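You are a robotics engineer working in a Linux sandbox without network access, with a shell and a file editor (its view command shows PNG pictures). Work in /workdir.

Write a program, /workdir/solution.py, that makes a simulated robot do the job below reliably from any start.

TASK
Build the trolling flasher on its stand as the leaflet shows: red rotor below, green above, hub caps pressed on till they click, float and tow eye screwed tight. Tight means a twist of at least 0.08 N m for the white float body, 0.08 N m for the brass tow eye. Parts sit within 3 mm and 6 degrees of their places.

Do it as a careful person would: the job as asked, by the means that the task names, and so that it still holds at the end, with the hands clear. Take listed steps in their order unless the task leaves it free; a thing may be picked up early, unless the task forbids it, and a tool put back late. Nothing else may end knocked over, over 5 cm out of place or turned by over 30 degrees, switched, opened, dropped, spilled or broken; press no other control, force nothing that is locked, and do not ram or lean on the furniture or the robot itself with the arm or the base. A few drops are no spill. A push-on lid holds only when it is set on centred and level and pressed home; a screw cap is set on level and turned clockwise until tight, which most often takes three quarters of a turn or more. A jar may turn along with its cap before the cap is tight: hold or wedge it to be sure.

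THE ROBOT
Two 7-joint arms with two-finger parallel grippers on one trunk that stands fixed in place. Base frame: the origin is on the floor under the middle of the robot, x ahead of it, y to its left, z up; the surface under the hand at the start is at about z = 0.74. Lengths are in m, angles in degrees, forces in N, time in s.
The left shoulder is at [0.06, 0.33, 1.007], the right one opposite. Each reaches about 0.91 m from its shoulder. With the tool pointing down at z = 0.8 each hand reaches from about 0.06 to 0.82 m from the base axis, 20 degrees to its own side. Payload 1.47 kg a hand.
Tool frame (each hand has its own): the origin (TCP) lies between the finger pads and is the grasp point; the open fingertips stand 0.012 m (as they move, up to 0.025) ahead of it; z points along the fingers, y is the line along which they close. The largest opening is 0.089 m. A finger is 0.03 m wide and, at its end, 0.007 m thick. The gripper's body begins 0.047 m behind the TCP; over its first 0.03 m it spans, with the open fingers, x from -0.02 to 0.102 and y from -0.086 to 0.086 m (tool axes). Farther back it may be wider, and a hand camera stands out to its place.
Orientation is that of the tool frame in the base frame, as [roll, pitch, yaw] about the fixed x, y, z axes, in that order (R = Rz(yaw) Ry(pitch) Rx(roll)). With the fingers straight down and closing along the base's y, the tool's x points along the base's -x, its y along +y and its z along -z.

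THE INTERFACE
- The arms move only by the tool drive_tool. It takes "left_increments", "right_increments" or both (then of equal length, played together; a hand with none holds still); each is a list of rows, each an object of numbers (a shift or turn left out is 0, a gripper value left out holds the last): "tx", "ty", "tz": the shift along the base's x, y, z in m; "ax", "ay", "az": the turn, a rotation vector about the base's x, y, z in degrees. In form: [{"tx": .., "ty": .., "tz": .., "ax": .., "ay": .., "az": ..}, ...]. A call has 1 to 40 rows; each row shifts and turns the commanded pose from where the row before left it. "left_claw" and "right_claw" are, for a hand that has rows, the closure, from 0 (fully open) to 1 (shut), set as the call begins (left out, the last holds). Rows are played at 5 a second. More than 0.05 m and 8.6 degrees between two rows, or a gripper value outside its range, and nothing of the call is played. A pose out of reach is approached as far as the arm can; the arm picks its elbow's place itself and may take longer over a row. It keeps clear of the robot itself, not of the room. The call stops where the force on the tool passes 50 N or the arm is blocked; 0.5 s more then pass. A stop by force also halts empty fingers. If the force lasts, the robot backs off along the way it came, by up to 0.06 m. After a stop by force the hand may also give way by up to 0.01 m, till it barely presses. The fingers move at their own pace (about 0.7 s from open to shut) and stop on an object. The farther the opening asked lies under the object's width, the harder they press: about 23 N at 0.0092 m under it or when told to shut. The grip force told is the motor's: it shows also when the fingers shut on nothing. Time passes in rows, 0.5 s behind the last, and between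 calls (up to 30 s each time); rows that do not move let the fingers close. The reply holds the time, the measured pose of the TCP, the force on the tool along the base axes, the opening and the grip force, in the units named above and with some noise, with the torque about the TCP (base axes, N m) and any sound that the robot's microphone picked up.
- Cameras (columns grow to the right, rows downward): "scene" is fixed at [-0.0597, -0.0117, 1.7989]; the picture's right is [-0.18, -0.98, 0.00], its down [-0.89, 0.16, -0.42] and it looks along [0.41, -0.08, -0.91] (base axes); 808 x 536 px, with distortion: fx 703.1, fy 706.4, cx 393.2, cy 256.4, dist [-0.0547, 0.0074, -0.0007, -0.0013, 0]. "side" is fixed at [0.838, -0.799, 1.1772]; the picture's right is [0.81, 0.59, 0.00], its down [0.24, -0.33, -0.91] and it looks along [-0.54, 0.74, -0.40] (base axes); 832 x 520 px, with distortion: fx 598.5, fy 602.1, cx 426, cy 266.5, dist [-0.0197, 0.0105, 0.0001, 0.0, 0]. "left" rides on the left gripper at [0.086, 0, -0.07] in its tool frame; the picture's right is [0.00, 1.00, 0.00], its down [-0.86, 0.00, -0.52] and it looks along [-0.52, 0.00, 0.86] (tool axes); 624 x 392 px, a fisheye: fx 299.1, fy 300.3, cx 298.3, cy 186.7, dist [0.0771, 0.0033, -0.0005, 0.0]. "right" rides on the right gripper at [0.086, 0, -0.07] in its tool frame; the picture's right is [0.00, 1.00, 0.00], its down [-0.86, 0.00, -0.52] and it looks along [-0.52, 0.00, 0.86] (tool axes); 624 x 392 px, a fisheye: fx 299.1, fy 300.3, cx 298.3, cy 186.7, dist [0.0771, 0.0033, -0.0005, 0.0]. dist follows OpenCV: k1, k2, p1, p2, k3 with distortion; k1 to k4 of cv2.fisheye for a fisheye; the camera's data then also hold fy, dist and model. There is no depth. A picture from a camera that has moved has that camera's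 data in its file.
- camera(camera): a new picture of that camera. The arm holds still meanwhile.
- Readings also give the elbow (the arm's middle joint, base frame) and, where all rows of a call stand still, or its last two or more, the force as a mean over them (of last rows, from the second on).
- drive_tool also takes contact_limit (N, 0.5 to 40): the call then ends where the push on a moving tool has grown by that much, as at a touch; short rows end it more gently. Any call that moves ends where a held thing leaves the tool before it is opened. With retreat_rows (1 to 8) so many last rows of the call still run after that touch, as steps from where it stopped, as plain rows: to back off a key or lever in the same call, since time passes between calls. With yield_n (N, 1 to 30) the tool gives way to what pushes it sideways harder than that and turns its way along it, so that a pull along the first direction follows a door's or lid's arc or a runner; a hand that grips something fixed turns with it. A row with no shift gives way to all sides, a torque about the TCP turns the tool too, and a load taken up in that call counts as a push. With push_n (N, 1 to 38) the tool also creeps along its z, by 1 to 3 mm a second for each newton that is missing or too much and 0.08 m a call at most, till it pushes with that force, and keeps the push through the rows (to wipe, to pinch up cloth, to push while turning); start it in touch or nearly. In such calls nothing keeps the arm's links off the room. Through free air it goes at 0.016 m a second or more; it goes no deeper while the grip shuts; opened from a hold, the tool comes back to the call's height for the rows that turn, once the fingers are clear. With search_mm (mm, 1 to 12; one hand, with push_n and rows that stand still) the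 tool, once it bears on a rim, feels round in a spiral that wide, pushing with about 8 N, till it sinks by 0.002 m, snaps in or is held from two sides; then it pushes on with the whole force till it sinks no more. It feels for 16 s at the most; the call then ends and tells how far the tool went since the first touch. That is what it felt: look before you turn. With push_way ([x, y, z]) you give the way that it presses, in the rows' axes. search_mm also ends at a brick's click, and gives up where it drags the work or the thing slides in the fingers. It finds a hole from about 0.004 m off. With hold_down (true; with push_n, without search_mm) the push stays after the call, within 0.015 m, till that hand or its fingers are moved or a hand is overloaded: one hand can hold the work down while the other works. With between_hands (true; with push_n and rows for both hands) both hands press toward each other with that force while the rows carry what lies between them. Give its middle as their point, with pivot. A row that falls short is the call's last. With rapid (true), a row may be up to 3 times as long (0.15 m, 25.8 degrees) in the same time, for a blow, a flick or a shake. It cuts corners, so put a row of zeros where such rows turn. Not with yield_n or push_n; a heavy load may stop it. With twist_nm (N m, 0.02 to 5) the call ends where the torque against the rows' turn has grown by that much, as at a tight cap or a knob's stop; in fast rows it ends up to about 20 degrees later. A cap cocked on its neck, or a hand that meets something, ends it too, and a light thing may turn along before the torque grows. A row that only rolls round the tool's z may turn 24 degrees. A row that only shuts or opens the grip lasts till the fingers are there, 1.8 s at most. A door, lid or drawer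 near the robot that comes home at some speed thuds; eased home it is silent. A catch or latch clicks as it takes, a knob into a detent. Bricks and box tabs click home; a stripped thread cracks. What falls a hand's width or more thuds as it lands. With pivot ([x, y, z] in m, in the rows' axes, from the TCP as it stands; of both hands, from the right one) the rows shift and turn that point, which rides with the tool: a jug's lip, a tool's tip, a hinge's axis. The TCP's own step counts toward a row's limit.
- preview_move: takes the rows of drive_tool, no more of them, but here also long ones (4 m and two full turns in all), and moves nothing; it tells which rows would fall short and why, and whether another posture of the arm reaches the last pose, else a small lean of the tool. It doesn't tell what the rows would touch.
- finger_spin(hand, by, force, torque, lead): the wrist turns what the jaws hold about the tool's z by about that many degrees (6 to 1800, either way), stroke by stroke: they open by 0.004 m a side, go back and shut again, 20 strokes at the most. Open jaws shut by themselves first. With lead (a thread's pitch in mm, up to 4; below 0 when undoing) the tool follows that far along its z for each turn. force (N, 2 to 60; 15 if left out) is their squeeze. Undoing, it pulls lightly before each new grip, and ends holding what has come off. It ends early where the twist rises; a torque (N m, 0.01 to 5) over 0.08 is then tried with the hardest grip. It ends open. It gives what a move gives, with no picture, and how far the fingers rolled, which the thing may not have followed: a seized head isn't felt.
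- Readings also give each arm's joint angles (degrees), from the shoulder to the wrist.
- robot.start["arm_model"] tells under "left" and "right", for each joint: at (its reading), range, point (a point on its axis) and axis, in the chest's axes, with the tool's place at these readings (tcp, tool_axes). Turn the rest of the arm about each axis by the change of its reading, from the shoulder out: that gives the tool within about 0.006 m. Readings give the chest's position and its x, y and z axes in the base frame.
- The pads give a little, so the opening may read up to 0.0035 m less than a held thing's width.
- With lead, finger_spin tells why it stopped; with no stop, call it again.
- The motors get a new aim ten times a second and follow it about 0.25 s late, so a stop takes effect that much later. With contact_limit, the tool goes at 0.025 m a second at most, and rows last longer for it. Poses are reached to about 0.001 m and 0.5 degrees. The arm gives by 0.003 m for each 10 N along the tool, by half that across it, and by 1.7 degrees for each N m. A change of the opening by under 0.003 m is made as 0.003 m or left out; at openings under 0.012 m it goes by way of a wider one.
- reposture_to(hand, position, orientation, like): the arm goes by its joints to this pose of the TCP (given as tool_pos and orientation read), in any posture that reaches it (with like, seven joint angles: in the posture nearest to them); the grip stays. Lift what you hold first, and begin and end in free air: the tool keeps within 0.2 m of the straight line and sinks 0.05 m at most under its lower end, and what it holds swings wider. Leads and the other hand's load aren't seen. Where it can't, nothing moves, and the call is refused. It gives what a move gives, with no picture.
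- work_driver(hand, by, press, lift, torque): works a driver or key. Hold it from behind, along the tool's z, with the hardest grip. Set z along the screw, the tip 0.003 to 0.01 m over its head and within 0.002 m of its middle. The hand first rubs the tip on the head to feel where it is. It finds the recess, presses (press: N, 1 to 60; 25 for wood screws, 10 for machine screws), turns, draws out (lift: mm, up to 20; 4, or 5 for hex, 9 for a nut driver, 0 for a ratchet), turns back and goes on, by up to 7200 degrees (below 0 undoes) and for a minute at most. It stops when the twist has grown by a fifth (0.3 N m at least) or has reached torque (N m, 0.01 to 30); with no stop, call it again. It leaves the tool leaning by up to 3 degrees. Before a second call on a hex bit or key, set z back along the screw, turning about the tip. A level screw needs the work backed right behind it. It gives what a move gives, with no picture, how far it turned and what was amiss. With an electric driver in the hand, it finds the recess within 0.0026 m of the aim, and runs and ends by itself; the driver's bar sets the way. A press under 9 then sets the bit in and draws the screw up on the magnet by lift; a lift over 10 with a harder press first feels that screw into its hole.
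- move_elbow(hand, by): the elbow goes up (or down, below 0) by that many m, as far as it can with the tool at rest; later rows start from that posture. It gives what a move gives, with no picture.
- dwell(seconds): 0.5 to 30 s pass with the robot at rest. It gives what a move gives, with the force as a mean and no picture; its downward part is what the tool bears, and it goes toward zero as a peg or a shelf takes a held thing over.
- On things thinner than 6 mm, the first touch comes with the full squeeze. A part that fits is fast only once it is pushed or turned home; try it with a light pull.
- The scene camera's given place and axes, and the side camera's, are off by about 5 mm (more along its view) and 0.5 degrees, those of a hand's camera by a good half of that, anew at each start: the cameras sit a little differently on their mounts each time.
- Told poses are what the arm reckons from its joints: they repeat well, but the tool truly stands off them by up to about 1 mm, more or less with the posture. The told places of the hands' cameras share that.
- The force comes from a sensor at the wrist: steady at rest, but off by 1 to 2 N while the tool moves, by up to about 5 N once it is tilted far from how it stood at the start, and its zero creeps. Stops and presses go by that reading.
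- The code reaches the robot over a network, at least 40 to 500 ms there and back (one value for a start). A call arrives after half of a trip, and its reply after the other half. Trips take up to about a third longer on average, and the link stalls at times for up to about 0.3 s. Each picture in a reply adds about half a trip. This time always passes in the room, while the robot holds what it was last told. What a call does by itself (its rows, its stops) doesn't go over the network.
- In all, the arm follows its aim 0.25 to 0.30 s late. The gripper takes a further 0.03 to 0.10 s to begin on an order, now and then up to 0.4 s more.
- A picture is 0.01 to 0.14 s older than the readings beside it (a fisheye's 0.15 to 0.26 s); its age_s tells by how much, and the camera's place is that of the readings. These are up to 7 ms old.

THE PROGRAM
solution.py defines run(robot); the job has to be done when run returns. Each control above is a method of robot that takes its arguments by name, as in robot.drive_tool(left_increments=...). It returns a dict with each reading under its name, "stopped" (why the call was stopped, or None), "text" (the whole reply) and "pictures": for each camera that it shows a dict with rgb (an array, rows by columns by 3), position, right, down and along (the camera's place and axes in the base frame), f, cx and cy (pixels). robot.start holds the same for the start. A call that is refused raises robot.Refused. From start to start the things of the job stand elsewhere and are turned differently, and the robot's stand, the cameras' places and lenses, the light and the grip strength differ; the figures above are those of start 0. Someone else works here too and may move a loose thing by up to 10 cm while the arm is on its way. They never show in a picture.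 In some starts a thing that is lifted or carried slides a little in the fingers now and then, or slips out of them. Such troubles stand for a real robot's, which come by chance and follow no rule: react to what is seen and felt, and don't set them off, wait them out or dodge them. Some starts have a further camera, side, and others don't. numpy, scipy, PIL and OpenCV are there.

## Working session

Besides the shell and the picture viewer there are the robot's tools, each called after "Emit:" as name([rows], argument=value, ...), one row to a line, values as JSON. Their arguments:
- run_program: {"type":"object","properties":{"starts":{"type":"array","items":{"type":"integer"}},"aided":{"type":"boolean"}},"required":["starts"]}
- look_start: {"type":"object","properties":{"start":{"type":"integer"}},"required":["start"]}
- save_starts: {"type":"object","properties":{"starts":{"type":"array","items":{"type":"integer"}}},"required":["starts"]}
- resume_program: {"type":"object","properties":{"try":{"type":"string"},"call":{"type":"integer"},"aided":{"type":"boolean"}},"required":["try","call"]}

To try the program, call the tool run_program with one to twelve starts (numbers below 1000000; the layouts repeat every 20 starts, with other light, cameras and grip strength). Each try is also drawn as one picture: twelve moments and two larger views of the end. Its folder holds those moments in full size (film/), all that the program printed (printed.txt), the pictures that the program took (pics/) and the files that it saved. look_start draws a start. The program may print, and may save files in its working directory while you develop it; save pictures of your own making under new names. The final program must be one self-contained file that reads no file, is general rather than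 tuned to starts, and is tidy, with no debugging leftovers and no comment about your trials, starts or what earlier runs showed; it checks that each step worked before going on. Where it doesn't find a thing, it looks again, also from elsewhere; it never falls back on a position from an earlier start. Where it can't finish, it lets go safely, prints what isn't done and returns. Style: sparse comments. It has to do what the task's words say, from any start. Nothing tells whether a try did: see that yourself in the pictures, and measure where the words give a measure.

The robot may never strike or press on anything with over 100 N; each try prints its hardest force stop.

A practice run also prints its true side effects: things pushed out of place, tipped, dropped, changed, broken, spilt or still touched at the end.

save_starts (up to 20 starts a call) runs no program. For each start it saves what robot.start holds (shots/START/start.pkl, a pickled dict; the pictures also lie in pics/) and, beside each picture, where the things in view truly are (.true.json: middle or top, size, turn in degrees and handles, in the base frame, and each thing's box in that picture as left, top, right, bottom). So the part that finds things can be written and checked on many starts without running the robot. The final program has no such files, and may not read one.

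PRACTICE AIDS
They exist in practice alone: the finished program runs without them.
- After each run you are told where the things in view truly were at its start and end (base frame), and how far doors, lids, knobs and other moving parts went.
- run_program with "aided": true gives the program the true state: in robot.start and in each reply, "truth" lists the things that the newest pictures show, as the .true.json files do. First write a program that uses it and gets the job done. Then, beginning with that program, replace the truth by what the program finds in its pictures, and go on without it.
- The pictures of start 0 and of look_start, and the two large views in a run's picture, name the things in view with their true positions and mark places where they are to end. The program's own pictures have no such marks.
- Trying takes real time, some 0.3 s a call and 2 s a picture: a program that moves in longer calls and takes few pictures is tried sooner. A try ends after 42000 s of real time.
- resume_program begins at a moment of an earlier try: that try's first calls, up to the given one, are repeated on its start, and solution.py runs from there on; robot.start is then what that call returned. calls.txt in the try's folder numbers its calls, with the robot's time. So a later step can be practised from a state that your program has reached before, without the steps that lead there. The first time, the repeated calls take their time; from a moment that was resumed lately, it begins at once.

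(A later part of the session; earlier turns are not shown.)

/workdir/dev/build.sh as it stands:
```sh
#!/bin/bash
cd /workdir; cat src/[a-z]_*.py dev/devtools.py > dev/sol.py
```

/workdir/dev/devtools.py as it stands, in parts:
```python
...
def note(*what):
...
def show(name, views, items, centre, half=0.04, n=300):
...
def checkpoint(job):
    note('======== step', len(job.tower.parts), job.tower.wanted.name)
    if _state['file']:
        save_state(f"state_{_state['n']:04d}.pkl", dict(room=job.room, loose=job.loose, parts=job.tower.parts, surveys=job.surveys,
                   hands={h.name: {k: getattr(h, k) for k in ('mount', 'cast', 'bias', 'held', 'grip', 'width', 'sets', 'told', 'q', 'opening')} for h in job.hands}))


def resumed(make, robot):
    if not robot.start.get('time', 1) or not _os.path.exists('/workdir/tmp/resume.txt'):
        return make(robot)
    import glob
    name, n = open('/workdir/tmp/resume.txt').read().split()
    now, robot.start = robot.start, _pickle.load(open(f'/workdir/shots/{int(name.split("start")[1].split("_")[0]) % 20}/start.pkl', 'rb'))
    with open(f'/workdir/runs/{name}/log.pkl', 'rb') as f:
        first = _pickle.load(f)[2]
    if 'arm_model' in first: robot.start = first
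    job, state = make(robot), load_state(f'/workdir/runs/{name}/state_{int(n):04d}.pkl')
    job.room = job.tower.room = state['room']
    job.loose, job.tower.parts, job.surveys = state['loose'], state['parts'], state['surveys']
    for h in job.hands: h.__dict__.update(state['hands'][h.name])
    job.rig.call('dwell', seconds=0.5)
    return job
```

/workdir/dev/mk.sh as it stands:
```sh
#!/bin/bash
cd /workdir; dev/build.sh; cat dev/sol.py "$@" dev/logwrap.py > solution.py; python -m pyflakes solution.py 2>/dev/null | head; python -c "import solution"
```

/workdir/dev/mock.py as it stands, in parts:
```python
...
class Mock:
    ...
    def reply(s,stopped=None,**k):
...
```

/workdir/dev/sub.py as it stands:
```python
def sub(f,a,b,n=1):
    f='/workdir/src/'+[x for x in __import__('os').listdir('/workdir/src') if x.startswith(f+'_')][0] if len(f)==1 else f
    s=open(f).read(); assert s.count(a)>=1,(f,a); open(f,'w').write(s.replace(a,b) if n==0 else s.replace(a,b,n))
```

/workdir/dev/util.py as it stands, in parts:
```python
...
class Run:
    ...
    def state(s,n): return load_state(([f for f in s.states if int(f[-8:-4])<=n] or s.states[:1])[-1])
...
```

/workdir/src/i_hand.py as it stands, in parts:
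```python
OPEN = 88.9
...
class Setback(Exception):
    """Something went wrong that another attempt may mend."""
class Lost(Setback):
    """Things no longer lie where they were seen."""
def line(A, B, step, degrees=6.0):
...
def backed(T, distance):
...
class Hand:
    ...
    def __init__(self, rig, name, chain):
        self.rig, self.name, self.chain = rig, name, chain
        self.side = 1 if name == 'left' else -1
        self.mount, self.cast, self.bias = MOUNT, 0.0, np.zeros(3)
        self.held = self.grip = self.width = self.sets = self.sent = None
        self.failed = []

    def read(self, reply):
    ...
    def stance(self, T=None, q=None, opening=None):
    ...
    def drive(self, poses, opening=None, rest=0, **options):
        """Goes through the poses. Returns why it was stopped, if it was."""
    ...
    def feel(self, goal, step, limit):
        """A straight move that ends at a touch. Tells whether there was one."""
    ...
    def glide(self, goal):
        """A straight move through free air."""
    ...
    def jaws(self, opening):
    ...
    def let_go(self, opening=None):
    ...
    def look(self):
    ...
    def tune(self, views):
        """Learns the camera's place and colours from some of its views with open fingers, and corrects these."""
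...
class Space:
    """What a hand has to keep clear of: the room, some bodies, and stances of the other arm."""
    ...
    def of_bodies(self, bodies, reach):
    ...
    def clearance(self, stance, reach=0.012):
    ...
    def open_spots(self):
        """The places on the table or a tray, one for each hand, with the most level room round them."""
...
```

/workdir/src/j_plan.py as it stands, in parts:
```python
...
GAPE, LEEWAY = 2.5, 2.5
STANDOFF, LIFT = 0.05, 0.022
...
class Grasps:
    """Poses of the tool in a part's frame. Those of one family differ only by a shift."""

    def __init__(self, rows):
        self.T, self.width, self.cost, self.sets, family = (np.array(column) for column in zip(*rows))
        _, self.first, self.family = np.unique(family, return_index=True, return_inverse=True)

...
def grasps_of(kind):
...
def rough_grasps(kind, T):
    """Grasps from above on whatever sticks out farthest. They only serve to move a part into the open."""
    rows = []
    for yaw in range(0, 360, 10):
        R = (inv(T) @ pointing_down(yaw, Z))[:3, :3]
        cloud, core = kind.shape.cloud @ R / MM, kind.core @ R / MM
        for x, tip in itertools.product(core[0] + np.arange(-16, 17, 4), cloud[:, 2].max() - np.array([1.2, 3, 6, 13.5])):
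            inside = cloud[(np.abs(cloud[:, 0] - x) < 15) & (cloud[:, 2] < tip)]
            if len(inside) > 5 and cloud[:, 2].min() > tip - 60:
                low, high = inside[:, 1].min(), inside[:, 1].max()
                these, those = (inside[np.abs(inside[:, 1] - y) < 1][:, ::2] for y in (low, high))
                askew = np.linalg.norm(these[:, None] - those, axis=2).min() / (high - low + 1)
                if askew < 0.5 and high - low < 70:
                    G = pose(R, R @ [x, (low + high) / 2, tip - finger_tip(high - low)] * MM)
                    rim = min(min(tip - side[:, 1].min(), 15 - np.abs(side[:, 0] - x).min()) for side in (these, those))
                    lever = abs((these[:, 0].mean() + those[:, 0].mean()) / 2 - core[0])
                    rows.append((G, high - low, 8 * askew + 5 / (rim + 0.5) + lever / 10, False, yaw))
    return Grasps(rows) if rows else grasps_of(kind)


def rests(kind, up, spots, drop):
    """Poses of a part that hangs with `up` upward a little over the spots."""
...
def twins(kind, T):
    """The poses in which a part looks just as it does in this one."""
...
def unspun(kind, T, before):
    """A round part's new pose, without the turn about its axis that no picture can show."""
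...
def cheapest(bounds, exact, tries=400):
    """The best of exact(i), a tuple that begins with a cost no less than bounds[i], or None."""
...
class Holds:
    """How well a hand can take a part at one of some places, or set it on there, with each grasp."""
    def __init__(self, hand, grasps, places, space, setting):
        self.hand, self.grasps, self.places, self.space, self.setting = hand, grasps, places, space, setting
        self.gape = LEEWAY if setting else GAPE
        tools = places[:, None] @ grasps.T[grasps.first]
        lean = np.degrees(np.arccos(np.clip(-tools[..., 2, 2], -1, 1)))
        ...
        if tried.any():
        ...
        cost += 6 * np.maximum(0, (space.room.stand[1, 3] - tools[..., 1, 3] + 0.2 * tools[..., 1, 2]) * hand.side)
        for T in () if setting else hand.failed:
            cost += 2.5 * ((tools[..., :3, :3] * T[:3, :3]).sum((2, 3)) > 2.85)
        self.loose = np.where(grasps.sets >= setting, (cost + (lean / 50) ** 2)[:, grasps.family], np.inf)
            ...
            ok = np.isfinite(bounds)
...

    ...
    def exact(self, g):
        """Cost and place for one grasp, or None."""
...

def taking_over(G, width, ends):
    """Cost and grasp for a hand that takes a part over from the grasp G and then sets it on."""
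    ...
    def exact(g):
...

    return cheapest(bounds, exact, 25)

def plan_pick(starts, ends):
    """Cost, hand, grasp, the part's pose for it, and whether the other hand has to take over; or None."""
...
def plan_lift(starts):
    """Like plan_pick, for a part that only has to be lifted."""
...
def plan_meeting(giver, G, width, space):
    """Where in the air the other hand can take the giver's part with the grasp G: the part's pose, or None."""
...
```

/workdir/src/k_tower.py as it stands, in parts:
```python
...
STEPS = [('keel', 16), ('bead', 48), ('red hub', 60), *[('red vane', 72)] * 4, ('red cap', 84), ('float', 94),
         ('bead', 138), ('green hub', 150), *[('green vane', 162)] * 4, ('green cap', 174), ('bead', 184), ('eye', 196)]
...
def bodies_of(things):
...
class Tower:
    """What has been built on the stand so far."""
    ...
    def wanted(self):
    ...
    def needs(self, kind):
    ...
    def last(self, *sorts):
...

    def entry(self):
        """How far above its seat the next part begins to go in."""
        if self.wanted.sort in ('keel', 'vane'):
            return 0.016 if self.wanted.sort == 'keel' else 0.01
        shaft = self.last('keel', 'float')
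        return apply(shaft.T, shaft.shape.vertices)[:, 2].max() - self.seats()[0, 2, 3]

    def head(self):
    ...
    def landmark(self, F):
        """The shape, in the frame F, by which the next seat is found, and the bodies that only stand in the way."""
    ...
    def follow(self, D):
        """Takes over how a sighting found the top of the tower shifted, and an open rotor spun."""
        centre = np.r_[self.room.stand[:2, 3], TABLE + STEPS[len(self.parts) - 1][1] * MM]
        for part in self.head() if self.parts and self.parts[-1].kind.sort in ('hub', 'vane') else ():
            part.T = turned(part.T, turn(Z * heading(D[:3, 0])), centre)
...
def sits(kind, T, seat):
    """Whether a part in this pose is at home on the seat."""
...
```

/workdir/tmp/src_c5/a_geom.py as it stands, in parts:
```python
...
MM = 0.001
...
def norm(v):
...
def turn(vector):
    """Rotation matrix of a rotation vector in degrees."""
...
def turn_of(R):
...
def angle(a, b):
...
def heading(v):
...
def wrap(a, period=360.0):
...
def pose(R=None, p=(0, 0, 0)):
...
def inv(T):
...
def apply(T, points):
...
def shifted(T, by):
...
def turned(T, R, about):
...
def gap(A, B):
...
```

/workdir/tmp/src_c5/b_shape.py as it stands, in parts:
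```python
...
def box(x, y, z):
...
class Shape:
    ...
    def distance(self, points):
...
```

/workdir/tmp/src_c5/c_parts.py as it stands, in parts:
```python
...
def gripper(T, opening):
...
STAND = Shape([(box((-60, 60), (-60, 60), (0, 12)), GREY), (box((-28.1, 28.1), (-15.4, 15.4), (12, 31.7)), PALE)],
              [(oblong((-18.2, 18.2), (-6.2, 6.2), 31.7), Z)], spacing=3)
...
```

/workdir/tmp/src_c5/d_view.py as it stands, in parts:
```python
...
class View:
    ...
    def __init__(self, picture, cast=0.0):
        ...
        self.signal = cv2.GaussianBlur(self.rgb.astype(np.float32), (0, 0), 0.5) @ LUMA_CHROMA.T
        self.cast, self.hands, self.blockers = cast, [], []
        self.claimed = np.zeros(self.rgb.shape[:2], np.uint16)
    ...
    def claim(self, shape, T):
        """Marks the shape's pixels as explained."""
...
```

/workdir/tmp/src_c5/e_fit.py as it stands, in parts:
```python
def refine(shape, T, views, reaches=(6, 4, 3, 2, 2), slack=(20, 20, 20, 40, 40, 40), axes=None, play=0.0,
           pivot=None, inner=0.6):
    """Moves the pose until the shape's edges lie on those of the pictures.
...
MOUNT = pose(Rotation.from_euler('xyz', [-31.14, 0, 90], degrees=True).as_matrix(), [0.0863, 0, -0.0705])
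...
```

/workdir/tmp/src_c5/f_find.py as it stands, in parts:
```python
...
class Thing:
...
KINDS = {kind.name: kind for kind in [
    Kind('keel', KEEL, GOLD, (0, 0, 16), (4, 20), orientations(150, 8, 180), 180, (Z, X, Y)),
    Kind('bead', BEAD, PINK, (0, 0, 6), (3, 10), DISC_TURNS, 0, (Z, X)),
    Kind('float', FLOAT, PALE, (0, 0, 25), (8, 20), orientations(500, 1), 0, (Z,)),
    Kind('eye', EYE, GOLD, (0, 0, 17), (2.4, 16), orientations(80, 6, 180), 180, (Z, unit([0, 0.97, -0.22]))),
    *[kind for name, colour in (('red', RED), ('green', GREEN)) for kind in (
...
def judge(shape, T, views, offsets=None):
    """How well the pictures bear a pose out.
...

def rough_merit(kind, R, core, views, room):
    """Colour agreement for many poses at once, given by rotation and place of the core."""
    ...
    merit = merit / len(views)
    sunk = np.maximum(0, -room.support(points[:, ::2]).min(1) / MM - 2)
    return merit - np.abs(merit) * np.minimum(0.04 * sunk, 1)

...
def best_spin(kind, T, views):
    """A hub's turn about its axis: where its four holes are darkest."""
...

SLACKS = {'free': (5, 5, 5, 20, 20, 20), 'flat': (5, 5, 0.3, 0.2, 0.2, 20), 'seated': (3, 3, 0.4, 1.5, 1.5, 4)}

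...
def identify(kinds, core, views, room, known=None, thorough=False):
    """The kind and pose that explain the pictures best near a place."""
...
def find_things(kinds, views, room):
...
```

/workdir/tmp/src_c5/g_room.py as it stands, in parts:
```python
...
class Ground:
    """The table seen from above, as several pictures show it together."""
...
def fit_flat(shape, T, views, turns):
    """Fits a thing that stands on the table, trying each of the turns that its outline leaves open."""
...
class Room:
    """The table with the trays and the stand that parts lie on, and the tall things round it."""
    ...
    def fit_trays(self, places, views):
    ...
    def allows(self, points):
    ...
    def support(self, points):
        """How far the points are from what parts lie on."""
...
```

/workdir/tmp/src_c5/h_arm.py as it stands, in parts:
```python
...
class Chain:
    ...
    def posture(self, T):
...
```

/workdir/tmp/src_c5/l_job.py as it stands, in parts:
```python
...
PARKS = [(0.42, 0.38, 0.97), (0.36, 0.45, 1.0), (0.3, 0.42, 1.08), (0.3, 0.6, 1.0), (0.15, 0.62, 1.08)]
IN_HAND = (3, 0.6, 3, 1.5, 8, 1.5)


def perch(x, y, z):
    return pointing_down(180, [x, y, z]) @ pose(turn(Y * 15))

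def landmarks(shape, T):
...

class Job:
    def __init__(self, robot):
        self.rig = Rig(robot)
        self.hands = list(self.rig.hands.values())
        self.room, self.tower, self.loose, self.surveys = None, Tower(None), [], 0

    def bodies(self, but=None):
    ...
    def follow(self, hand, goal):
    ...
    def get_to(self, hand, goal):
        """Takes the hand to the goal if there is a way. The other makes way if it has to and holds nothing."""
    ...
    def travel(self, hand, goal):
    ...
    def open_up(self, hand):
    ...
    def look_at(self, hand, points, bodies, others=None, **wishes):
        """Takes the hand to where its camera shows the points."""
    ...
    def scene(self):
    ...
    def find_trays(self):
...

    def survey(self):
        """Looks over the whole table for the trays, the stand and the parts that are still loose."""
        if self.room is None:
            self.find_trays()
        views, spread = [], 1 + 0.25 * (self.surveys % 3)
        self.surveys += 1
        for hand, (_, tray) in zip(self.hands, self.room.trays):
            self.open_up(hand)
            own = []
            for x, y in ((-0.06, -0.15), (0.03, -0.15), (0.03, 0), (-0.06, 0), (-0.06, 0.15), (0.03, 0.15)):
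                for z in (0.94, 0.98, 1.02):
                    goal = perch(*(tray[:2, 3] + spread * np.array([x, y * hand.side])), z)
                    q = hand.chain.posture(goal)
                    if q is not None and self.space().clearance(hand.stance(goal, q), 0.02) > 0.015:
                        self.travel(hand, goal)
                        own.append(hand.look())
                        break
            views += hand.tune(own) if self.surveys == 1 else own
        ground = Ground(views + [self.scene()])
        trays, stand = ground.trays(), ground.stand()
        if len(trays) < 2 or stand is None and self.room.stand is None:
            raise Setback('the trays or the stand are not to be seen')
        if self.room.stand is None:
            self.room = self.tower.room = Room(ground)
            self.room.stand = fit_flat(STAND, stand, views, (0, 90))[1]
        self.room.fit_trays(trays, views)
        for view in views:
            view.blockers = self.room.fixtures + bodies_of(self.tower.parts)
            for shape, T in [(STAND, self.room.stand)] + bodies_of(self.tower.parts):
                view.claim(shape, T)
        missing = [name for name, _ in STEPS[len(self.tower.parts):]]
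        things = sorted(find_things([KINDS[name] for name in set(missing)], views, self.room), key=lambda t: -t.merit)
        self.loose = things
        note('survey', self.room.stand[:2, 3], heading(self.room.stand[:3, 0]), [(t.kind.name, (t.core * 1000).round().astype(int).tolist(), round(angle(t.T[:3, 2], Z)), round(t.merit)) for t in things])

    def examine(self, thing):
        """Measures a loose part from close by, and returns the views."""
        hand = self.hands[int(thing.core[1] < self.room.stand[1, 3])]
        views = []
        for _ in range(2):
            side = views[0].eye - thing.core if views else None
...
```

```bash
cd /workdir; grep -h "seen by taker" runs/01[01]_start*/notes.txt | cut -c1-130; python - <<'E'
s=open('/workdir/src/l_job.py').read()
head=s[:s.index("    def survey(self):")]
head=head.replace("""IN_HAND = (3, 0.6, 3, 1.5, 8, 1.5)
""","""IN_HAND = (3, 0.6, 3, 1.5, 8, 1.5)
SCREWED = ('float', 'eye')
# Twist (N m) at which a screwed part counts as tight, with a margin.
TIGHT = 0.12
""")
head=head.replace("""        self.room, self.tower, self.loose, self.surveys = None, Tower(None), [], 0
""","""        self.room, self.tower, self.loose = None, Tower(None), []
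        self.surveys, self.surveyed = 0, False
        self.setbacks, self.misses, self.fastened = 0, [], False
""")
head=head.replace("""

class Job:""","""

def borne_out(verdict, colours=0.7, edges=0.35):
    return verdict[1] > colours and verdict[2] > edges


def fit_held(hand, views, play):
    \"\"\"The held part's pose, with the views' offsets. Where it does not fit at once, it has slid along the pads.\"\"\"
    kind, T, axes = hand.held, hand.T @ hand.grip, hand.T[:3, :3]
    pads = apply(hand.T, Z * 0.018)

    def fit(start):
        S, offsets = refine(kind.shape, start, views, (8, 4, 3, 2, 2), IN_HAND, axes, play, apply(inv(start), pads))
        return judge(kind.shape, S, views, offsets), unspun(kind, S, T), offsets

    best = fit(T)
    if not borne_out(best[0], 0.88, 0.6):
        slid = np.array([shifted(turned(T, turn(axes[:, 1] * a), pads), axes @ [x, 0, z] * MM)
                         for x, z, a in box(range(-12, 13, 4), range(-8, 17, 4), range(-48, 49, 12))])
        merits = rough_merit(kind, slid[:, :3, :3], slid[:, :3, :3] @ kind.core + slid[:, :3, 3], views)
        other = max((fit(S) for S in slid[np.argsort(-merits)[:4]]), key=lambda found: found[0][0])
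        note('slid?', best[0][:3], other[0][:3], gap(other[1], T))
        if other[0][0] > best[0][0] + 0.08 * abs(best[0][0]) and other[0][2] > best[0][2]:
            best = other
    note('grip', hand.name, (apply(best[1] @ inv(T), pads) - pads) @ axes / MM, turn_of(best[1] @ inv(T)) @ axes, 'judge', *best[0][1:3], 'opening', hand.opening)
    if not borne_out(best[0], 0.6, 0.3):
        raise Setback(f'the {kind.name} is not to be made out in the fingers')
    return best[1:]


def moved_much(kind, A, B):
    return norm(apply(A, kind.core) - apply(B, kind.core)) > 3 * MM or gap(A, B)[1] > 6


class Job:""")
tail='''    def survey(self):
        """Looks over the whole table for the trays, the stand and the parts that are still loose."""
        if self.room is None:
            self.find_trays()
        views, spread = [], 1 + 0.25 * (self.surveys % 3)
        for hand, (_, tray) in zip(self.hands, self.room.trays):
            self.open_up(hand)
            own = []
            for x, y in ((-0.06, -0.15), (0.03, -0.15), (0.03, 0), (-0.06, 0), (-0.06, 0.15), (0.03, 0.15)):
                for z in (0.94, 0.98, 1.02):
                    goal = perch(*(tray[:2, 3] + spread * np.array([x, y * hand.side])), z)
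                    q = hand.chain.posture(goal)
                    if q is not None and self.space().clearance(hand.stance(goal, q), 0.02) > 0.015 and self.get_to(hand, goal):
                        own.append(hand.look())
                        break
            views += hand.tune(own) if self.room.stand is None else own
        self.surveys += 1
        self.map_table(views)
        for view in views:
            view.blockers = self.room.fixtures + bodies_of(self.tower.parts)
            for shape, T in [(STAND, self.room.stand)] + bodies_of(self.tower.parts):
                view.claim(shape, T)
        things = find_things([kind for kind in KINDS.values() if self.tower.needs(kind)], views, self.room)
        self.loose = [thing for thing in things if not self.tower.touches(thing.core)]
        self.surveyed = True
        note('survey', self.room.stand[:2, 3], heading(self.room.stand[:3, 0]), [(t.kind.name, (t.core * 1000).round().astype(int).tolist(), round(angle(t.T[:3, 2], Z)), round(t.merit)) for t in self.loose])

    def map_table(self, views):
        ground = Ground(views + [self.scene()])
        trays, stand = ground.trays(), ground.stand()
        if self.room.stand is None:
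            if len(trays) < 2 or stand is None:
                raise Lost('the trays or the stand are not to be seen')
            self.room = self.tower.room = Room(ground)
            self.room.stand = fit_flat(STAND, stand, views, (0, 90))[1]
        elif stand is not None and gap(stand, self.room.stand)[0] > 0.01:
            yaw = wrap(heading(stand[:3, 0]) - heading(self.room.stand[:3, 0]), 180)
            stand = pose(turn(Z * yaw) @ self.room.stand[:3, :3], stand[:3, 3])
            fits = fit_flat(STAND, stand, views, (0, -90 * np.sign(yaw))), fit_flat(STAND, self.room.stand, views, (0,))
            self.tower.move(max(fits, key=lambda fit: fit[0])[1] @ inv(self.room.stand))
            note('stand refitted', fits[0][0], fits[1][0], self.room.stand[:2, 3])
        if len(trays) == 2:
            self.room.fit_trays(trays, views)

    def two_views(self, points, but, rise):
        hand, views = self.hands[int(points[:, 1].mean() < self.room.stand[1, 3])], []
        for _ in range(2):
            side = views[0].eye - points.mean(0) if views else None
            self.look_at(hand, points, self.bodies(but), side=side, apart_by=45, rise=rise)
            views.append(self.view(hand, but))
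        return views

    def missed(self, thing):
        return sum(norm(thing.core - place) < 0.015 for place in self.misses)

    def examine(self, thing, kind):
        """Measures a loose part from close by, and returns the views."""
        views = self.two_views(landmarks(thing.shape, thing.T), thing, 55)
        found = identify({kind, thing.kind}, thing.core, views, self.room, thing, kind.sort == 'eye' or self.missed(thing))
        note('examined', found.kind.name, found.lie, found.merit, 'moved', (found.core - thing.core) / MM, 'tilt', angle(thing.T[:3, 2], Z), angle(found.T[:3, 2], Z), *judge(found.shape, found.T, views)[1:3])
        show('examine ' + thing.kind.name, views, [(found.shape, found.T)], apply(found.T, found.shape.middle), max(0.025, found.shape.radius * 1.2))
        if found.merit < 60:
            self.misses.append(thing.core)
            raise Lost(f'the {thing.kind.name} is not where it was')
        vars(thing).update(vars(found))
        return views

    def likely(self, kind):
        """The loose parts of a kind, or else those that it may have been mistaken for."""
        ranked = sorted(self.loose, key=lambda thing: -thing.merit / (1 + self.missed(thing)))
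        own = [thing for thing in ranked if thing.kind is kind][:self.tower.needs(kind)]
        alike = [thing for thing in ranked if thing.kind.colour == kind.colour and thing not in own
                 and sum(other.kind is thing.kind for other in ranked) > self.tower.needs(thing.kind)]
        return own or alike

    # Taking a part

    def grasp(self, hand, kind, grasps, g, goal, bodies):
        """Goes in from the standoff and shuts the fingers on the part."""
        width, start = grasps.width[g], backed(goal, (goal[:3, 3] - hand.T[:3, 3]) @ goal[:3, 2])
        space = Space(self.room, bodies)
        gape = max((GAPE, GAPE + 1, GAPE + 2), key=lambda gape: 0.2 * gape + min(
            space.of_bodies(gripper(backed(goal, back), width + 2 * gape)[:1], 0.005) / MM for back in (0, 0.01)))
        hand.drive([start], width + 2 * gape, rest=1)
        hand.feel(goal, 0.005, 5)
        note('at grasp', (hand.T[:3, 3] - goal[:3, 3]) @ goal[:3, :3] / MM, hand.force, 'gape', gape)
        if gap(hand.T, goal)[0] < 2.5 * MM:
            hand.jaws(0)
            note('shut', hand.opening, 'of', width, hand.force, self.rig.reply[hand.name + '_grasp_force'])
            if hand.opening > 0.6 and (abs(hand.opening - width) < 2 or grasps.rough):
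                hand.held, hand.grip, hand.width, hand.sets = kind, inv(grasps.T[g]), hand.opening, grasps.sets[g]
                return
            hand.jaws(max(width, hand.opening) + 2 * gape)
        hand.glide(start)
        raise Lost(f'the fingers missed the {kind.name}')

    def stand_off(self, hand, goal, width):
        """Takes the hand to the start of its way in, with the fingers as wide as there is room for."""
        goal = backed(goal, STANDOFF)
        q = hand.chain.posture(goal)
        if q is None:
            raise Setback(f'the {hand.name} arm does not reach')
        space = Space(self.room, self.bodies(), [hand.other.stance()] if hand.other.held else [])
        opening = next((o for o in (OPEN, 65, 45) if o > width + 2 * GAPE
                        and space.clearance(hand.stance(goal, q, o), 0.008) > 0.007), width + 2 * GAPE)
        if opening < hand.opening - 2:
            hand.jaws(opening)
        self.travel(hand, goal)

    def holds(self, thing, grasps):
        places = np.array([thing.T]) if grasps.rough else twins(thing.kind, thing.T)
        return {hand: Holds(hand, grasps, places, self.space(but=thing), False) for hand in self.hands}

    def pick(self, thing, views, grasps, plan):
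        """Takes hold of a part as planned, after a last look at it."""
        kind, (_, hand, g, place, _) = thing.kind, plan
        goal = place @ grasps.T[g]
        note('plan', plan[0], hand.name, 'width', grasps.width[g], 'q', grasps.cost[g], 'lean', angle(goal[:3, 2], -Z), 'hand over', plan[4], 'rough', grasps.rough)
        hand.tried.append(goal)
        self.stand_off(hand, goal, grasps.width[g])
        view = self.view(hand, thing)
        if self.tower.touches(thing.core):
            view.claimed[:] = 0
        T, offsets = refine(kind.shape, thing.T, [view] + views, (5, 3, 2, 2), SLACKS[thing.lie], play=0.8)
        T = unspun(kind, shifted(T, offsets[0]), thing.T)
        verdict = judge(kind.shape, T, [view])
        note('last look', (apply(T, kind.core) - thing.core) / MM, gap(T, thing.T)[1], *verdict[1:3])
        show('last look', [view], [(kind.shape, T)], thing.core)
        self.misses.append(thing.core)
        if not borne_out(verdict, 0.65, 0.3):
            raise Lost(f'the {kind.name} has been moved')
        self.grasp(hand, kind, grasps, g, T @ inv(thing.T) @ goal, self.bodies(thing) + [(kind.shape, T)])
        self.loose.remove(thing)
        return hand

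    def lift(self, hand):
        """Raises the held part off what it lies on, or off the rod."""
        low = apply(hand.T @ hand.grip, hand.held.shape.vertices)[:, 2].min()
        threaded = self.tower.parts and norm((hand.T @ hand.grip - self.room.stand)[:2, 3]) < 0.008
        hand.glide(shifted(hand.order, Z * max(LIFT, self.tower.top() + 0.012 - low if threaded else 0)))

    def fetch(self, ends):
        """Picks up the next part. One that is hemmed in is first moved into the open."""
        kind, hemmed = self.tower.wanted, []
        for thing in self.likely(kind):
            views = self.examine(thing, kind)
            if thing.kind is kind:
                plan = plan_pick(self.holds(thing, grasps_of(kind)), ends)
                if plan:
                    return self.lift(self.pick(thing, views, grasps_of(kind), plan))
                note('no plan')
                hemmed.append((thing, views))
        for rough, (thing, views) in itertools.product((False, True), hemmed):
            grasps = rough_grasps(kind, thing.T) if rough else grasps_of(kind)
            plan = plan_lift(self.holds(thing, grasps))
            if plan:
                hand = self.pick(thing, views, grasps, plan)
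                self.lift(hand)
                self.put_down(hand)
                raise Setback(f'the {kind.name} had to be moved into the open')
        raise Lost(f'there is no {kind.name} to be had')

    def put_down(self, hand):
        """Lays the held part where there is room, upright if the grip allows."""
        kind, space = hand.held, self.space()
        spots, ups = space.open_spots(), [*(kind.ups or [Z]), -hand.grip[2, :3]]
        for drop, up in itertools.product((0.001, 0.005, 0.012), ups):
            found = Holds(hand, present_grasp(hand), rests(kind, up, spots, drop), space, False).exact(0)
            if found and self.get_to(hand, shifted(found[1], Z * 0.03) @ inv(hand.grip)):
                hand.feel(shifted(hand.order, Z * -0.031), 0.003, 3)
                self.loose.append(Thing(kind, hand.T @ hand.grip, merit=np.inf))
                note('put down', found[1][:3, 3], 'up', up, 'drop', drop / MM, (hand.T @ hand.grip - found[1])[:3, 3] / MM)
                hand.let_go()
                return hand.glide(backed(hand.order, STANDOFF))
        raise Setback(f'there is no place to lay the {kind.name} down')

    def hand_over(self, giver, ends):
        taker, kind = giver.other, giver.held
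        grasps = grasps_of(kind)
        found = taking_over(inv(giver.grip), giver.width, ends[taker])
        place = found and plan_meeting(giver, grasps.T[found[1]], grasps.width[found[1]], self.space())
        if place is None:
            self.put_down(giver)
            raise Setback(f'the {kind.name} cannot be handed over as it is held')
        g = found[1]
        note('hand over', found[0], 'width', grasps.width[g], 'q', grasps.cost[g], 'at', place[:3, 3])
        self.open_up(taker)
        self.travel(giver, place @ inv(giver.grip))
        self.stand_off(taker, giver.T @ giver.grip @ grasps.T[g], grasps.width[g])
        views, before = [taker.look(), giver.look()], giver.T @ giver.grip
        T, offsets = fit_held(giver, views, 0.8)
        show('hand over', views, [(kind.shape, T)], apply(T, kind.core), 0.04)
        giver.grip = inv(giver.T) @ shifted(T, offsets[1])
        if moved_much(kind, giver.T @ giver.grip, before) and taking_over(inv(giver.grip), giver.width, ends[taker], g) is None:
            raise Setback(f'the {kind.name} has slid in the fingers')
        T = shifted(T, offsets[0])
        self.grasp(taker, kind, grasps, g, T @ grasps.T[g], [(kind.shape, T)] + gripper(T @ inv(giver.grip), giver.opening))
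        giver.let_go()
        giver.glide(backed(giver.order, STANDOFF))

    # Setting it on

    def seat_for(self, hand, seats):
        """The seat on which the hand can set its part as it holds it, or None."""
        found = hand.sets and Holds(hand, present_grasp(hand), seats, self.space(), True).exact(0)
        return found[1] if found else None

    def sight(self, views, loose, known=None):
        """Finds the tower in the views, and lines them up with the first. Returns how far off its model is."""
        F = pose(None, [*self.room.stand[:2, 3], self.tower.top()])
        shape, rest = self.tower.landmark(F)
        for view in views:
            view.blockers = rest + loose

        def fit(start, reaches, slack):
            T, offsets = refine(shape, start, views, reaches, slack, play=1.0, pivot=np.zeros(3))
            return judge(shape, T, views, offsets), T, offsets

        if known is None:
            wide = (10, 5, 3, 2, 2), (4, 4, 1, 1, 1, 8)
            best = fit(F, *wide)
            if self.tower.spins() and not borne_out(best[0], 0.85, 0.62):
                other = max((fit(F @ pose(turn(Z * a)), *wide) for a in (-36, -24, -12, 12, 24, 36)), key=lambda found: found[0][0])
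                note('spun?', best[0][:3], other[0][:3], turn_of(other[1]))
                best = other if other[0][2] > best[0][2] + 0.04 else best
        else:
            best = fit(known @ F, (5, 3, 2, 2), (1.5, 1.5, 0.5, 1, 1, 8))
        verdict, T, offsets = best
        note('sight', (T[:3, 3] + offsets[0] - F[:3, 3]) / MM, turn_of(T), 'apart', (offsets[1] - offsets[0]) / MM, *verdict[1:3])
        if not borne_out(verdict, 0.62, 0.3):
            show('no tower', views, [(shape, T)], F[:3, 3], 0.06)
            raise Lost('the stand is not as it was')
        T = shifted(T, offsets[0])
        for view, offset in zip(views, offsets):
            view.trim = offsets[0] - offset
            view.T, view.blockers = shifted(view.T, view.trim), rest + [(shape, T)]
        return T @ inv(F)

    def aim(self, hand, known=None):
        """Measures the held part and the tower against each other. Returns the sighting and its views."""
        views = [hand.look(), hand.other.look()]
        D = self.sight(views, [(hand.held.shape, hand.T @ hand.grip)], known)
        hand.grip = inv(hand.T) @ fit_held(hand, views, 0.25)[0]
        show('aim ' + hand.held.name, views, [(hand.held.shape, hand.T @ hand.grip), views[0].blockers[-1]], apply(hand.T, hand.grip[:3, 3]), 0.035, 360)
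        return D, views

    def watch(self, hand, seat):
        """Takes the other hand to where it sees the part go in, out of the way of all that follows."""
        entry, T = self.tower.entry(), seat @ inv(hand.grip)
        mouth = apply(seat, Z * entry)
        poses = [shifted(T, Z * h) for h in np.linspace(0, entry + 0.035, 3 + int(entry / 0.02))]
        if hand.held.sort in SCREWED:
            poses += [turned(shifted(T, Z * h), turn(Z * a), mouth) for h in (0, 0.03) for a in range(-135, 91, 45) if a]
        self.look_at(hand.other, mouth + box((-0.005, 0.005), (-0.005, 0.005), (0, 0.004, 0.009)),
                     bodies_of(self.tower.parts) + gripper(shifted(T, Z * (entry + 0.004)), hand.width),
                     [hand.stance(S, opening=hand.width + 2 * LEEWAY) for S in poses],
                     side=apply(hand.T, MOUNT[:3, 3]) - mouth, rise=30)

    def set_on(self, hand, nominal):
        kind, entry, grip = hand.held, self.tower.entry(), hand.grip
        self.travel(hand, over(hand, nominal, entry + 0.022))
        self.watch(hand, nominal)
        D, _ = self.aim(hand)
        if gap(D @ nominal, nominal)[0] > 0.007 or kind.sort == 'vane' and abs(heading(D[:3, 0])) > 6:
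            self.tower.follow(D)
            raise Setback('the tower has shifted')
        if moved_much(kind, grip, hand.grip) and self.seat_for(hand, np.array([nominal])) is None:
            raise Setback(f'the {kind.name} has slid in the fingers')
        for _ in range(3):
            hand.glide(over(hand, D @ nominal, entry + 0.005))
            D, views = self.aim(hand, D)
            if self.insert(hand, D @ nominal):
                break
            hand.glide(shifted(hand.order, Z * (entry + 0.005 - height_over(hand, D @ nominal))))
        else:
            raise Setback(f'the {kind.name} does not go in')
        self.finish(hand, kind, D @ nominal)
        later = [hand.look(), hand.other.look()]
        for view, before in zip(later, views):
            view.T, view.blockers = shifted(view.T, before.trim), before.blockers
        T = self.find_on_tower(later, [D @ nominal], [0])
        if T is None or not self.accept(T, D):
            self.tower.follow(D)
            raise Setback(f'the {kind.name} is not seen in its place')

    def insert(self, hand, seat):
        """Lowers the part onto its seat, feeling for the way in where it catches. Tells whether it went in."""
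        kind, entry, down = hand.held, self.tower.entry(), -seat[:3, 2]
        near = entry - 0.003 if kind.sort in SCREWED else 0.004 if kind.sort == 'cap' else 0.002
        hand.glide(over(hand, seat, entry + 0.003))
        note('before descent', apply(inv(seat) @ hand.T, hand.grip[:3, 3]) / MM, 'entry', entry / MM, 'lean', angle(hand.T[:3, 2], -Z))
        mouth = over(hand, seat, max(entry - 0.008, 0))
        hand.drive(line(hand.order, mouth, 0.0015) + line(mouth, over(hand, seat, -0.002), 0.003), contact_limit=6)
        note('down', apply(inv(seat) @ hand.T, hand.grip[:3, 3]) / MM, hand.force)
        if height_over(hand, seat) > near:
            hand.drive([], rest=2, push_n=6, search_mm=3, push_way=down.tolist())
            note('searched', apply(inv(seat) @ hand.T, hand.grip[:3, 3]) / MM, hand.force)
            hand.feel(shifted(hand.order, down * (height_over(hand, seat) + 0.002)), 0.003, 6)
            note('down again', apply(inv(seat) @ hand.T, hand.grip[:3, 3]) / MM, hand.force)
        if height_over(hand, seat) > entry - 0.003:
            return False
        if height_over(hand, seat) > near:
            note('loosening')
            hand.let_go()
            if kind.sort == 'cap':
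                hand.feel(over(hand, seat, 0.001), 0.003, 6)
                hand.jaws(0)
                hand.held = kind
        return True

    def finish(self, hand, kind, seat):
        """Presses a cap on or screws a part tight, lets go and draws back."""
        if kind.sort == 'cap':
            self.fastened = self.press(hand, seat[:3, 2])
        if kind.sort in SCREWED:
            self.fastened = self.screw(hand, seat[:3, 2])
        hand.let_go(hand.width + 2 * LEEWAY)
        hand.glide(shifted(hand.order, seat[:3, 2] * 0.035))

    def press(self, hand, axis):
        self.rig.sounds = ''
        for limit in (22, 31, 40):
            hand.feel(shifted(hand.order, axis * -0.036), 0.001, limit)
            note('pressed', limit, hand.T[:3, 3] / MM, self.rig.sounds)
            if 'snap' in self.rig.sounds or 'click' in self.rig.sounds:
                return True
        return False

    def screw(self, hand, axis):
        """Turns the part clockwise, by half a turn with each grip. Tells whether it became tight."""
        kind, start, centre = hand.held, hand.order, apply(hand.order, hand.grip[:3, 3])

        def at(a, sunk=0.0015):
            return shifted(turned(start, turn(axis * -a), centre), axis * -sunk)

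        def reached():
            return -turn_of(hand.order @ inv(start)) @ axis

        for stroke in range(10):
            idle = hand.moment @ axis
            if hand.drive([at(a) for a in np.arange(reached() + 3, 91, 3)], twist_nm=0.05):
                for _ in range(10):
                    stopped = hand.drive([at(reached() + a) for a in range(1, 5)], rest=2, twist_nm=TIGHT)
                    note('tightening', reached(), hand.moment @ axis - idle, hand.force, hand.opening)
                    if stopped or hand.moment @ axis - idle > TIGHT:
                        return True
            note('stroke', stroke, reached(), hand.moment @ axis - idle, hand.force, hand.opening, hand.T[:3, 3] / MM)
            hand.let_go(38 if kind.sort == 'eye' else 14)
            if hand.drive([at(a, 0) for a in np.linspace(reached(), reached() - 180, 23)]):
                raise Setback(f'the {hand.name} arm was held up')
            hand.jaws(0)
            hand.held = kind
        return False

    # Checking

    def find_on_tower(self, views, seats, heights):
        """The pose of the next part, if the views show it on or over one of the seats."""
        kind, fits = self.tower.wanted, []
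        for seat, height in itertools.product(seats, heights):
            for spin in range(0, 180, 30) if kind.sort == 'eye' else [0]:
                T = seat @ pose(turn(Z * spin), Z * height)
                for reaches in (8, 4, 3), (2, 2):
                    T, offsets = refine(kind.shape, T, views, reaches, (2, 2, 4, 4, 4, 15), play=0.4, pivot=np.zeros(3))
                    T = best_spin(kind, T, views) if kind.sort == 'hub' and reaches[0] > 2 else T
                fits.append((judge(kind.shape, T, views, offsets), T, seat))
        verdict, T, seat = max(fits, key=lambda fit: fit[0][0])
        note('on tower', kind.name, (inv(seat) @ T)[:3, 3] / MM, turn_of(inv(seat) @ T), *verdict[1:3])
        show('placed ' + kind.name, views, [(kind.shape, T), views[0].blockers[-1]], apply(seat, Z * 0.01), 0.04, 360)
        return T if borne_out(verdict, 0.72, 0.45) else None

    def accept(self, T, D):
        """Counts the next part as built if it sits, and is fast where it has to be."""
        kind = self.tower.wanted
        seat = min(self.tower.seats(), key=lambda seat: sum(gap(D @ seat, T)))
        if not sits(kind, T, D @ seat) or kind.sort in ('cap', *SCREWED) and not self.fastened:
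            return False
        spin = heading((inv(D) @ T @ inv(seat))[:3, 0]) if kind.sort in ('hub', 'eye') else 0
        self.tower.parts.append(Thing(kind, seat @ pose(turn(Z * spin))))
        self.tower.follow(D)
        self.setbacks, self.misses, self.fastened = 0, [], False
        for hand in self.hands:
            hand.tried = []
        return True

    def mend(self, ends):
        """After a setback, looks whether the next part is on the tower already, and goes on from there."""
        kind, seats, entry = self.tower.wanted, self.tower.seats(), self.tower.entry()
        seats = seats if kind.sort == 'vane' else seats[:1]
        views = self.two_views(np.vstack([apply(T, box((-0.01, 0.01), (-0.01, 0.01), (0.005, 0.012))) for T in seats]), None, 35)
        for view in views:
            view.claimed[:] = 0
        D = self.sight(views, [(kind.shape, seats[0])] * (kind.sort != 'vane'))
        T = self.find_on_tower(views, D @ seats, np.arange(0, entry + 0.002, 0.007))
        if T is None:
            self.tower.follow(D)
        elif not self.accept(T, D):
            thing = Thing(kind, T)
            self.loose.append(thing)
            self.surveyed = False
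            plan = plan_pick(self.holds(thing, grasps_of(kind)), ends)
            if not plan:
                raise Lost(f'the {kind.name} is stuck on the tower')
            hand = self.pick(thing, views, grasps_of(kind), plan)
            self.surveyed = True
            if kind.sort in ('cap', *SCREWED) and not plan[4] and height_over(hand, D @ seats[0]) < entry - 0.003:
                self.finish(hand, kind, D @ seats[0])
                raise Setback(f'the {kind.name} had to be fastened again')
            self.lift(hand)
        return T is not None

    # The whole of it

    def advance(self):
        """Takes the next part one stage further."""
        hand = next((hand for hand in self.hands if hand.held), None)
        if hand and (not self.surveyed or self.setbacks - hand.since > 1):
            return self.put_down(hand)
        if not self.surveyed:
            return self.survey()
        checkpoint(self)
        seat = hand and self.seat_for(hand, self.tower.seats())
        if seat is not None:
            return self.set_on(hand, seat)
        grasps = grasps_of(self.tower.wanted)
        ends = {hand: Holds(hand, grasps, self.tower.seats(), self.space(), True) for hand in self.hands}
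        if hand:
            return self.hand_over(hand, ends)
        if not (self.setbacks and self.mend(ends)):
            self.fetch(ends)
        for hand in self.hands:
            hand.since = self.setbacks

    def withdraw(self, hand):
        for move in (self.put_down, self.park) if hand.held else (self.park,):
            try:
                move(hand)
            except (Setback, self.rig.robot.Refused):
                if hand.held:
                    hand.held = None
                    hand.feel(shifted(hand.order, Z * -0.3), 0.01, 4)
                    hand.let_go()

    def build(self):
        trouble = None
        while len(self.tower.parts) < len(STEPS) and self.setbacks < 9:
            try:
                self.advance()
            except (Setback, self.rig.robot.Refused) as setback:
                note('SETBACK', type(setback).__name__, setback)
                trouble, self.setbacks = setback, self.setbacks + 1
                self.surveyed &= not isinstance(setback, Lost)
        for hand in self.hands if self.room else ():
            self.withdraw(hand)
        missing = [name for name, _ in STEPS[len(self.tower.parts):]]
        print(f'Not done, as {trouble}: ' + ', '.join(missing) if missing else 'The flasher is built.')


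def run(robot):
    resumed(Job, robot).build()
'''
head=head.replace("""

def moved_much(""","""

def present_grasp(hand):
    return Grasps([(inv(hand.grip), hand.width, 0, True, 0)])


def over(hand, seat, height):
    \"\"\"The tool's pose that holds the part at this height over the seat.\"\"\"
    return shifted(seat, seat[:3, 2] * height) @ inv(hand.grip)


def height_over(hand, seat):
    return apply(inv(seat) @ hand.T, hand.grip[:3, 3])[2]


def moved_much(""")
open('/workdir/src/l_job.py','w').write(head+tail)
E
cat > tmp/ed.py <<'E'
import sys; sys.path.insert(0,'dev')
from sub import sub
sub('i',"        self.failed = []\n","        self.tried, self.since = [], 0\n")
sub('j',"""hand.failed:
            cost += 2.5""","""hand.tried:
            cost += 1.2""")
sub('j',"""    def __init__(self, rows):
""","""    def __init__(self, rows, rough=False):
        self.rough = rough
""")
sub('j',"return Grasps(rows) if rows","return Grasps(rows, True) if rows")
sub('j',"def taking_over(G, width, ends):","def taking_over(G, width, ends, only=None):")
sub('j',"""    return cheapest(bounds, exact, 25)""","""    return cheapest(bounds, exact, 25) if only is None else exact(only) or None""")
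sub('f',"def rough_merit(kind, R, core, views, room):","def rough_merit(kind, R, core, views, room=None):")
sub('f',"    sunk = np.maximum(0, -room.support(points[:, ::2]).min(1) / MM - 2)\n","    sunk = np.maximum(0, -room.support(points[:, ::2]).min(1) / MM - 2) if room else 0\n")
sub('d',"self.cast, self.hands, self.blockers = cast, [], []","self.cast, self.hands, self.blockers, self.trim = cast, [], [], np.zeros(3)")
sub('k','''    def entry(self):
        """How far above its seat the next part begins to go in."""
        if self.wanted.sort in ('keel', 'vane'):
            return 0.016 if self.wanted.sort == 'keel' else 0.01
        shaft = self.last('keel', 'float')
        return apply(shaft.T, shaft.shape.vertices)[:, 2].max() - self.seats()[0, 2, 3]
''','''    def top(self):
        """The height at which the next part begins to go in."""
        if self.wanted.sort in ('keel', 'vane'):
            return self.seats()[0, 2, 3] + (0.016 if self.wanted.sort == 'keel' else 0.01)
        shaft = self.last('keel', 'float')
        return apply(shaft.T, shaft.shape.vertices)[:, 2].max()

    def entry(self):
        return self.top() - self.seats()[0, 2, 3]

    def touches(self, point):
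        return any(part.shape.distance(apply(inv(part.T), point[None]))[0] < 3 * MM for part in self.parts)

    def spins(self):
        return any(part.kind.sort == 'hub' for part in self.head())
''')
sub('k',"for part in self.head() if self.parts and self.parts[-1].kind.sort in ('hub', 'vane') else ():","for part in self.head() if self.spins() else ():")
sub('k',"and an open rotor spun","and its rotor spun")
sub('l',"        if self.tower.touches(thing.core):\n            view.claimed[:] = 0\n","        if thing.lie == 'built':\n            view.claimed[:] = 0\n")
sub('l',"thing = Thing(kind, T)\n","thing = Thing(kind, T, 'built')\n")
sub('f',"'seated': (3, 3, 0.4, 1.5, 1.5, 4)}","'seated': (3, 3, 0.4, 1.5, 1.5, 4),\n          'built': (2, 2, 1, 3, 3, 3)}")
sub('dev/devtools.py',"surveys=job.surveys,","surveys=job.surveys, extra={k: getattr(job, k) for k in ('surveyed', 'setbacks', 'misses', 'fastened')},")
sub('dev/devtools.py',"'told', 'q', 'opening')}","'told', 'q', 'opening', 'sent', 'tried', 'since')}")
sub('dev/devtools.py',"    for h in job.hands: h.__dict__.update(state['hands'][h.name])\n","    job.__dict__.update(state.get('extra', {'surveyed': True}))\n    for h in job.hands: h.__dict__.update({'sent': state['hands'][h.name]['told'], **state['hands'][h.name]})\n")
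sub('dev/devtools.py',"note('======== step', len(job.tower.parts), job.tower.wanted.name)","note('======== step', len(job.tower.parts), job.tower.wanted.name, [h.name for h in job.hands if h.held])")
E
python tmp/ed.py; dev/mk.sh
```

```text
[174 t227 c32] seen by taker [-0.61 -1.85 0.4 ] 1.18 ((0.97), (0.78))
[218 t285 c34] seen by taker [ 0.28 0.19 -1.2 ] 0.52 ((0.95), (0.72))
[263 t342 c36] seen by taker [-0.96 -1.8 -1.42] 2.49 ((0.85), (0.61))
[202 t294 c66] seen by taker [ 0.05 -3.39 0.75] 1.28 ((0.97), (0.75))
[248 t355 c70] seen by taker [-0.33 -0.45 -0.9 ] 1.44 ((0.91), (0.70))
[295 t414 c73] seen by taker [ 1.02 2.49 -0.12] 1.42 ((0.92), (0.72))
```

```bash
cd /workdir; sleep 20; cat tmp/o1; grep -B3 "SETBACK" tmp/mock7/notes.txt | cut -c1-170 | head -30; grep -B8 "does not reach" tmp/mock7/notes.txt | cut -c1-170 | head -12;  grep -A12 "step 17" tmp/mock3/notes.txt | cut -c1-170 | head -60
```

```text
[121 t159 c22] SETBACK Lost the fingers missed the red vane
[133 t178 c24] SETBACK Lost the fingers missed the red vane
[147 t198 c26] SETBACK Lost the fingers missed the red vane
[164 t224 c30] SETBACK Lost the fingers missed the red vane
[178 t246 c33] SETBACK Lost the fingers missed the red vane
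[192 t266 c36] SETBACK Lost the fingers missed the red vane
[207 t288 c40] SETBACK Lost the fingers missed the red vane
[210 t292 c43] SETBACK Setback the left arm does not reach
[213 t295 c46] SETBACK Setback the left arm does not reach
[172 t206 c73] SETBACK Setback the red vane had to be moved into the open
[432 t566 c116] SETBACK Lost the fingers missed the green vane
[547 t719 c141] SETBACK Setback the eye had to be moved into the open
[141 t186 c26] last look [-0.08 -0.32 -0.18] 0.02 0.98 0.84
[144 t191 c27] at grasp [ 0.31 -0.06 -0.32] [0. 0. 0.] gape 3.5
[145 t192 c27] shut 0.57 of 1 [0. 0. 0.] 0
[147 t195 c27] SETBACK Lost the fingers missed the red vane
--
[158 t210 c31] last look [-0.24 0.18 -0.12] 0.2 1.0 0.91
[161 t215 c31] at grasp [ 0.19 -0.5 -0.07] [0. 0. 0.] gape 4.5
[162 t216 c31] shut 0.55 of 1 [0. 0. 0.] 0
[164 t219 c31] SETBACK Lost the fingers missed the red vane
--
[177 t238 c35] last look [-0.11 -0.07 -0.01] 0.05 0.99 0.85
[180 t243 c35] at grasp [-0.19 -0.14 -0.4 ] [0. 0. 0.] gape 3.5
[181 t244 c35] shut 0.6 of 1 [0. 0. 0.] 0
[183 t247 c35] SETBACK Lost the fingers missed the red vane
--
[195 t264 c40] last look [-0.01 0.07 0.02] 0.18 0.99 0.88
[198 t268 c40] at grasp [-0.05 -0.3 -0.76] [0. 0. 0.] gape 3.5
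[199 t270 c40] shut 0.59 of 1 [0. 0. 0.] 0
[201 t272 c40] SETBACK Lost the fingers missed the red vane
--
[213 t288 c44] last look [-0.27 -0.13 -0.16] 0.06 0.99 0.83
[216 t292 c44] at grasp [-0.22 0.19 -0.47] [0. 0. 0.] gape 4.5
[217 t294 c44] shut 0.55 of 1 [0. 0. 0.] 0
[219 t296 c44] SETBACK Lost the fingers missed the red vane
--
[230 t312 c49] last look [-0.08 -0.16 0.01] 0.12 0.99 0.86
[233 t316 c49] at grasp [-0.16 0.2 0.42] [0. 0. 0.] gape 4.5
[234 t317 c49] shut 0.58 of 1 [0. 0. 0.] 0
[236 t320 c49] SETBACK Lost the fingers missed the red vane
--
[559 t748 c163] ======== step 17 eye []
[564 t754 c166] examined eye flat 797.13 moved [-0.14 0.01 -0.18] tilt 102.7 102.74 1.0 0.83
[564 t754 c167] no plan
[564 t754 c167] plan 2.59 right width 26.0 q 2.54 lean 2.26 move model
[567 t760 c168] last look [ 0.27 -0.09 -0.11] 0.03 1.0 0.92
[570 t764 c168] at grasp [-0.28 0.1 -0. ] [0. 0. 0.] gape 3.5
[571 t766 c168] shut 25.5 of 26.0 [0. 0. 0.] 0
[574 t772 c168] put down [ 0.33 -0.22 0.76] up [-0. -0.97 -0.26] drop 1.0 [-0.03 -0.32 -1.26]
[576 t775 c168] SETBACK Setback the eye had to be moved into the open
[576 t775 c168] ======== step 17 eye []
[580 t780 c171] examined eye flat 867.89 moved [ 0.29 0.38 -0.05] tilt 105.0 102.93 0.99 0.84
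[580 t780 c171] plan 4.84 right width 14.0 q 2.37 lean 12.93 pass model
[582 t782 c171] last look [ 0.24 -0.08 0.51] 0.28 1.0 0.9
[585 t787 c171] at grasp [-0.13 -0.23 0.3 ] [0. 0. 0.] gape 4.5
[586 t788 c171] shut 13.37 of 14.0 [0. 0. 0.] 0
[587 t789 c171] ======== step 17 eye ['right']
[587 t789 c172] hand over 0.4 width 4.0 q 0.4 at [ 0.32 -0.2 0.86]
[591 t801 c172] grip right [ 0.26 0.02 -1.08] [ 0.25 -2.6 0.14] judge 0.99 0.8 opening 13.37
[595 t806 c172] at grasp [-0.1 0. -0.28] [0. 0. 0.] gape 4.5
[596 t807 c172] shut 3.63 of 4.0 [0. 0. 0.] 0
[598 t810 c172] ======== step 17 eye ['left']
[602 t821 c174] sight [ 0.03 -0.02 -0.42] [-0.3 0.58 0. ] apart [ 0.83 0.55 -0.24] 0.97 0.66
[602 t821 c174] grip left [ 0.02 -0.04 0.44] [ 0.01 -0.14 0.63] judge 0.94 0.79 opening 3.63
[605 t822 c175] sight [ 0.03 -0.08 -0.56] [-0.27 0.55 0.02] apart [ 0.74 0.56 -0.07] 0.98 0.66
[605 t822 c175] grip left [-0.21 -0.07 0.11] [-0.08 0.77 0.13] judge 0.94 0.79 opening 3.63
[608 t823 c175] before descent [ 0.55 0.23 12.11] entry 9.0 lean 1.13
[609 t825 c175] stopped left touch row's line [0. 0. 0.] [0. 0. 0.]
[609 t825 c175] down [0.55 0.23 1.49] [0. 0. 0.]
[610 t832 c175] stroke 0 90.0 0.0 [0. 0. 0.] 3.63 [336.96 42.89 982.88]
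[615 t853 c176] stroke 1 90.0 0.0 [0. 0. 0.] 3.64 [336.96 42.89 982.88]
[619 t864 c176] stopped left twist row's line [0. 0. 0.] [0. 0. 0.]
[620 t865 c176] stopped left twist row's line [0. 0. 0.] [0. 0. 0.]
[620 t865 c176] tightening -56.0 0.0 [0. 0. 0.] 3.63
```

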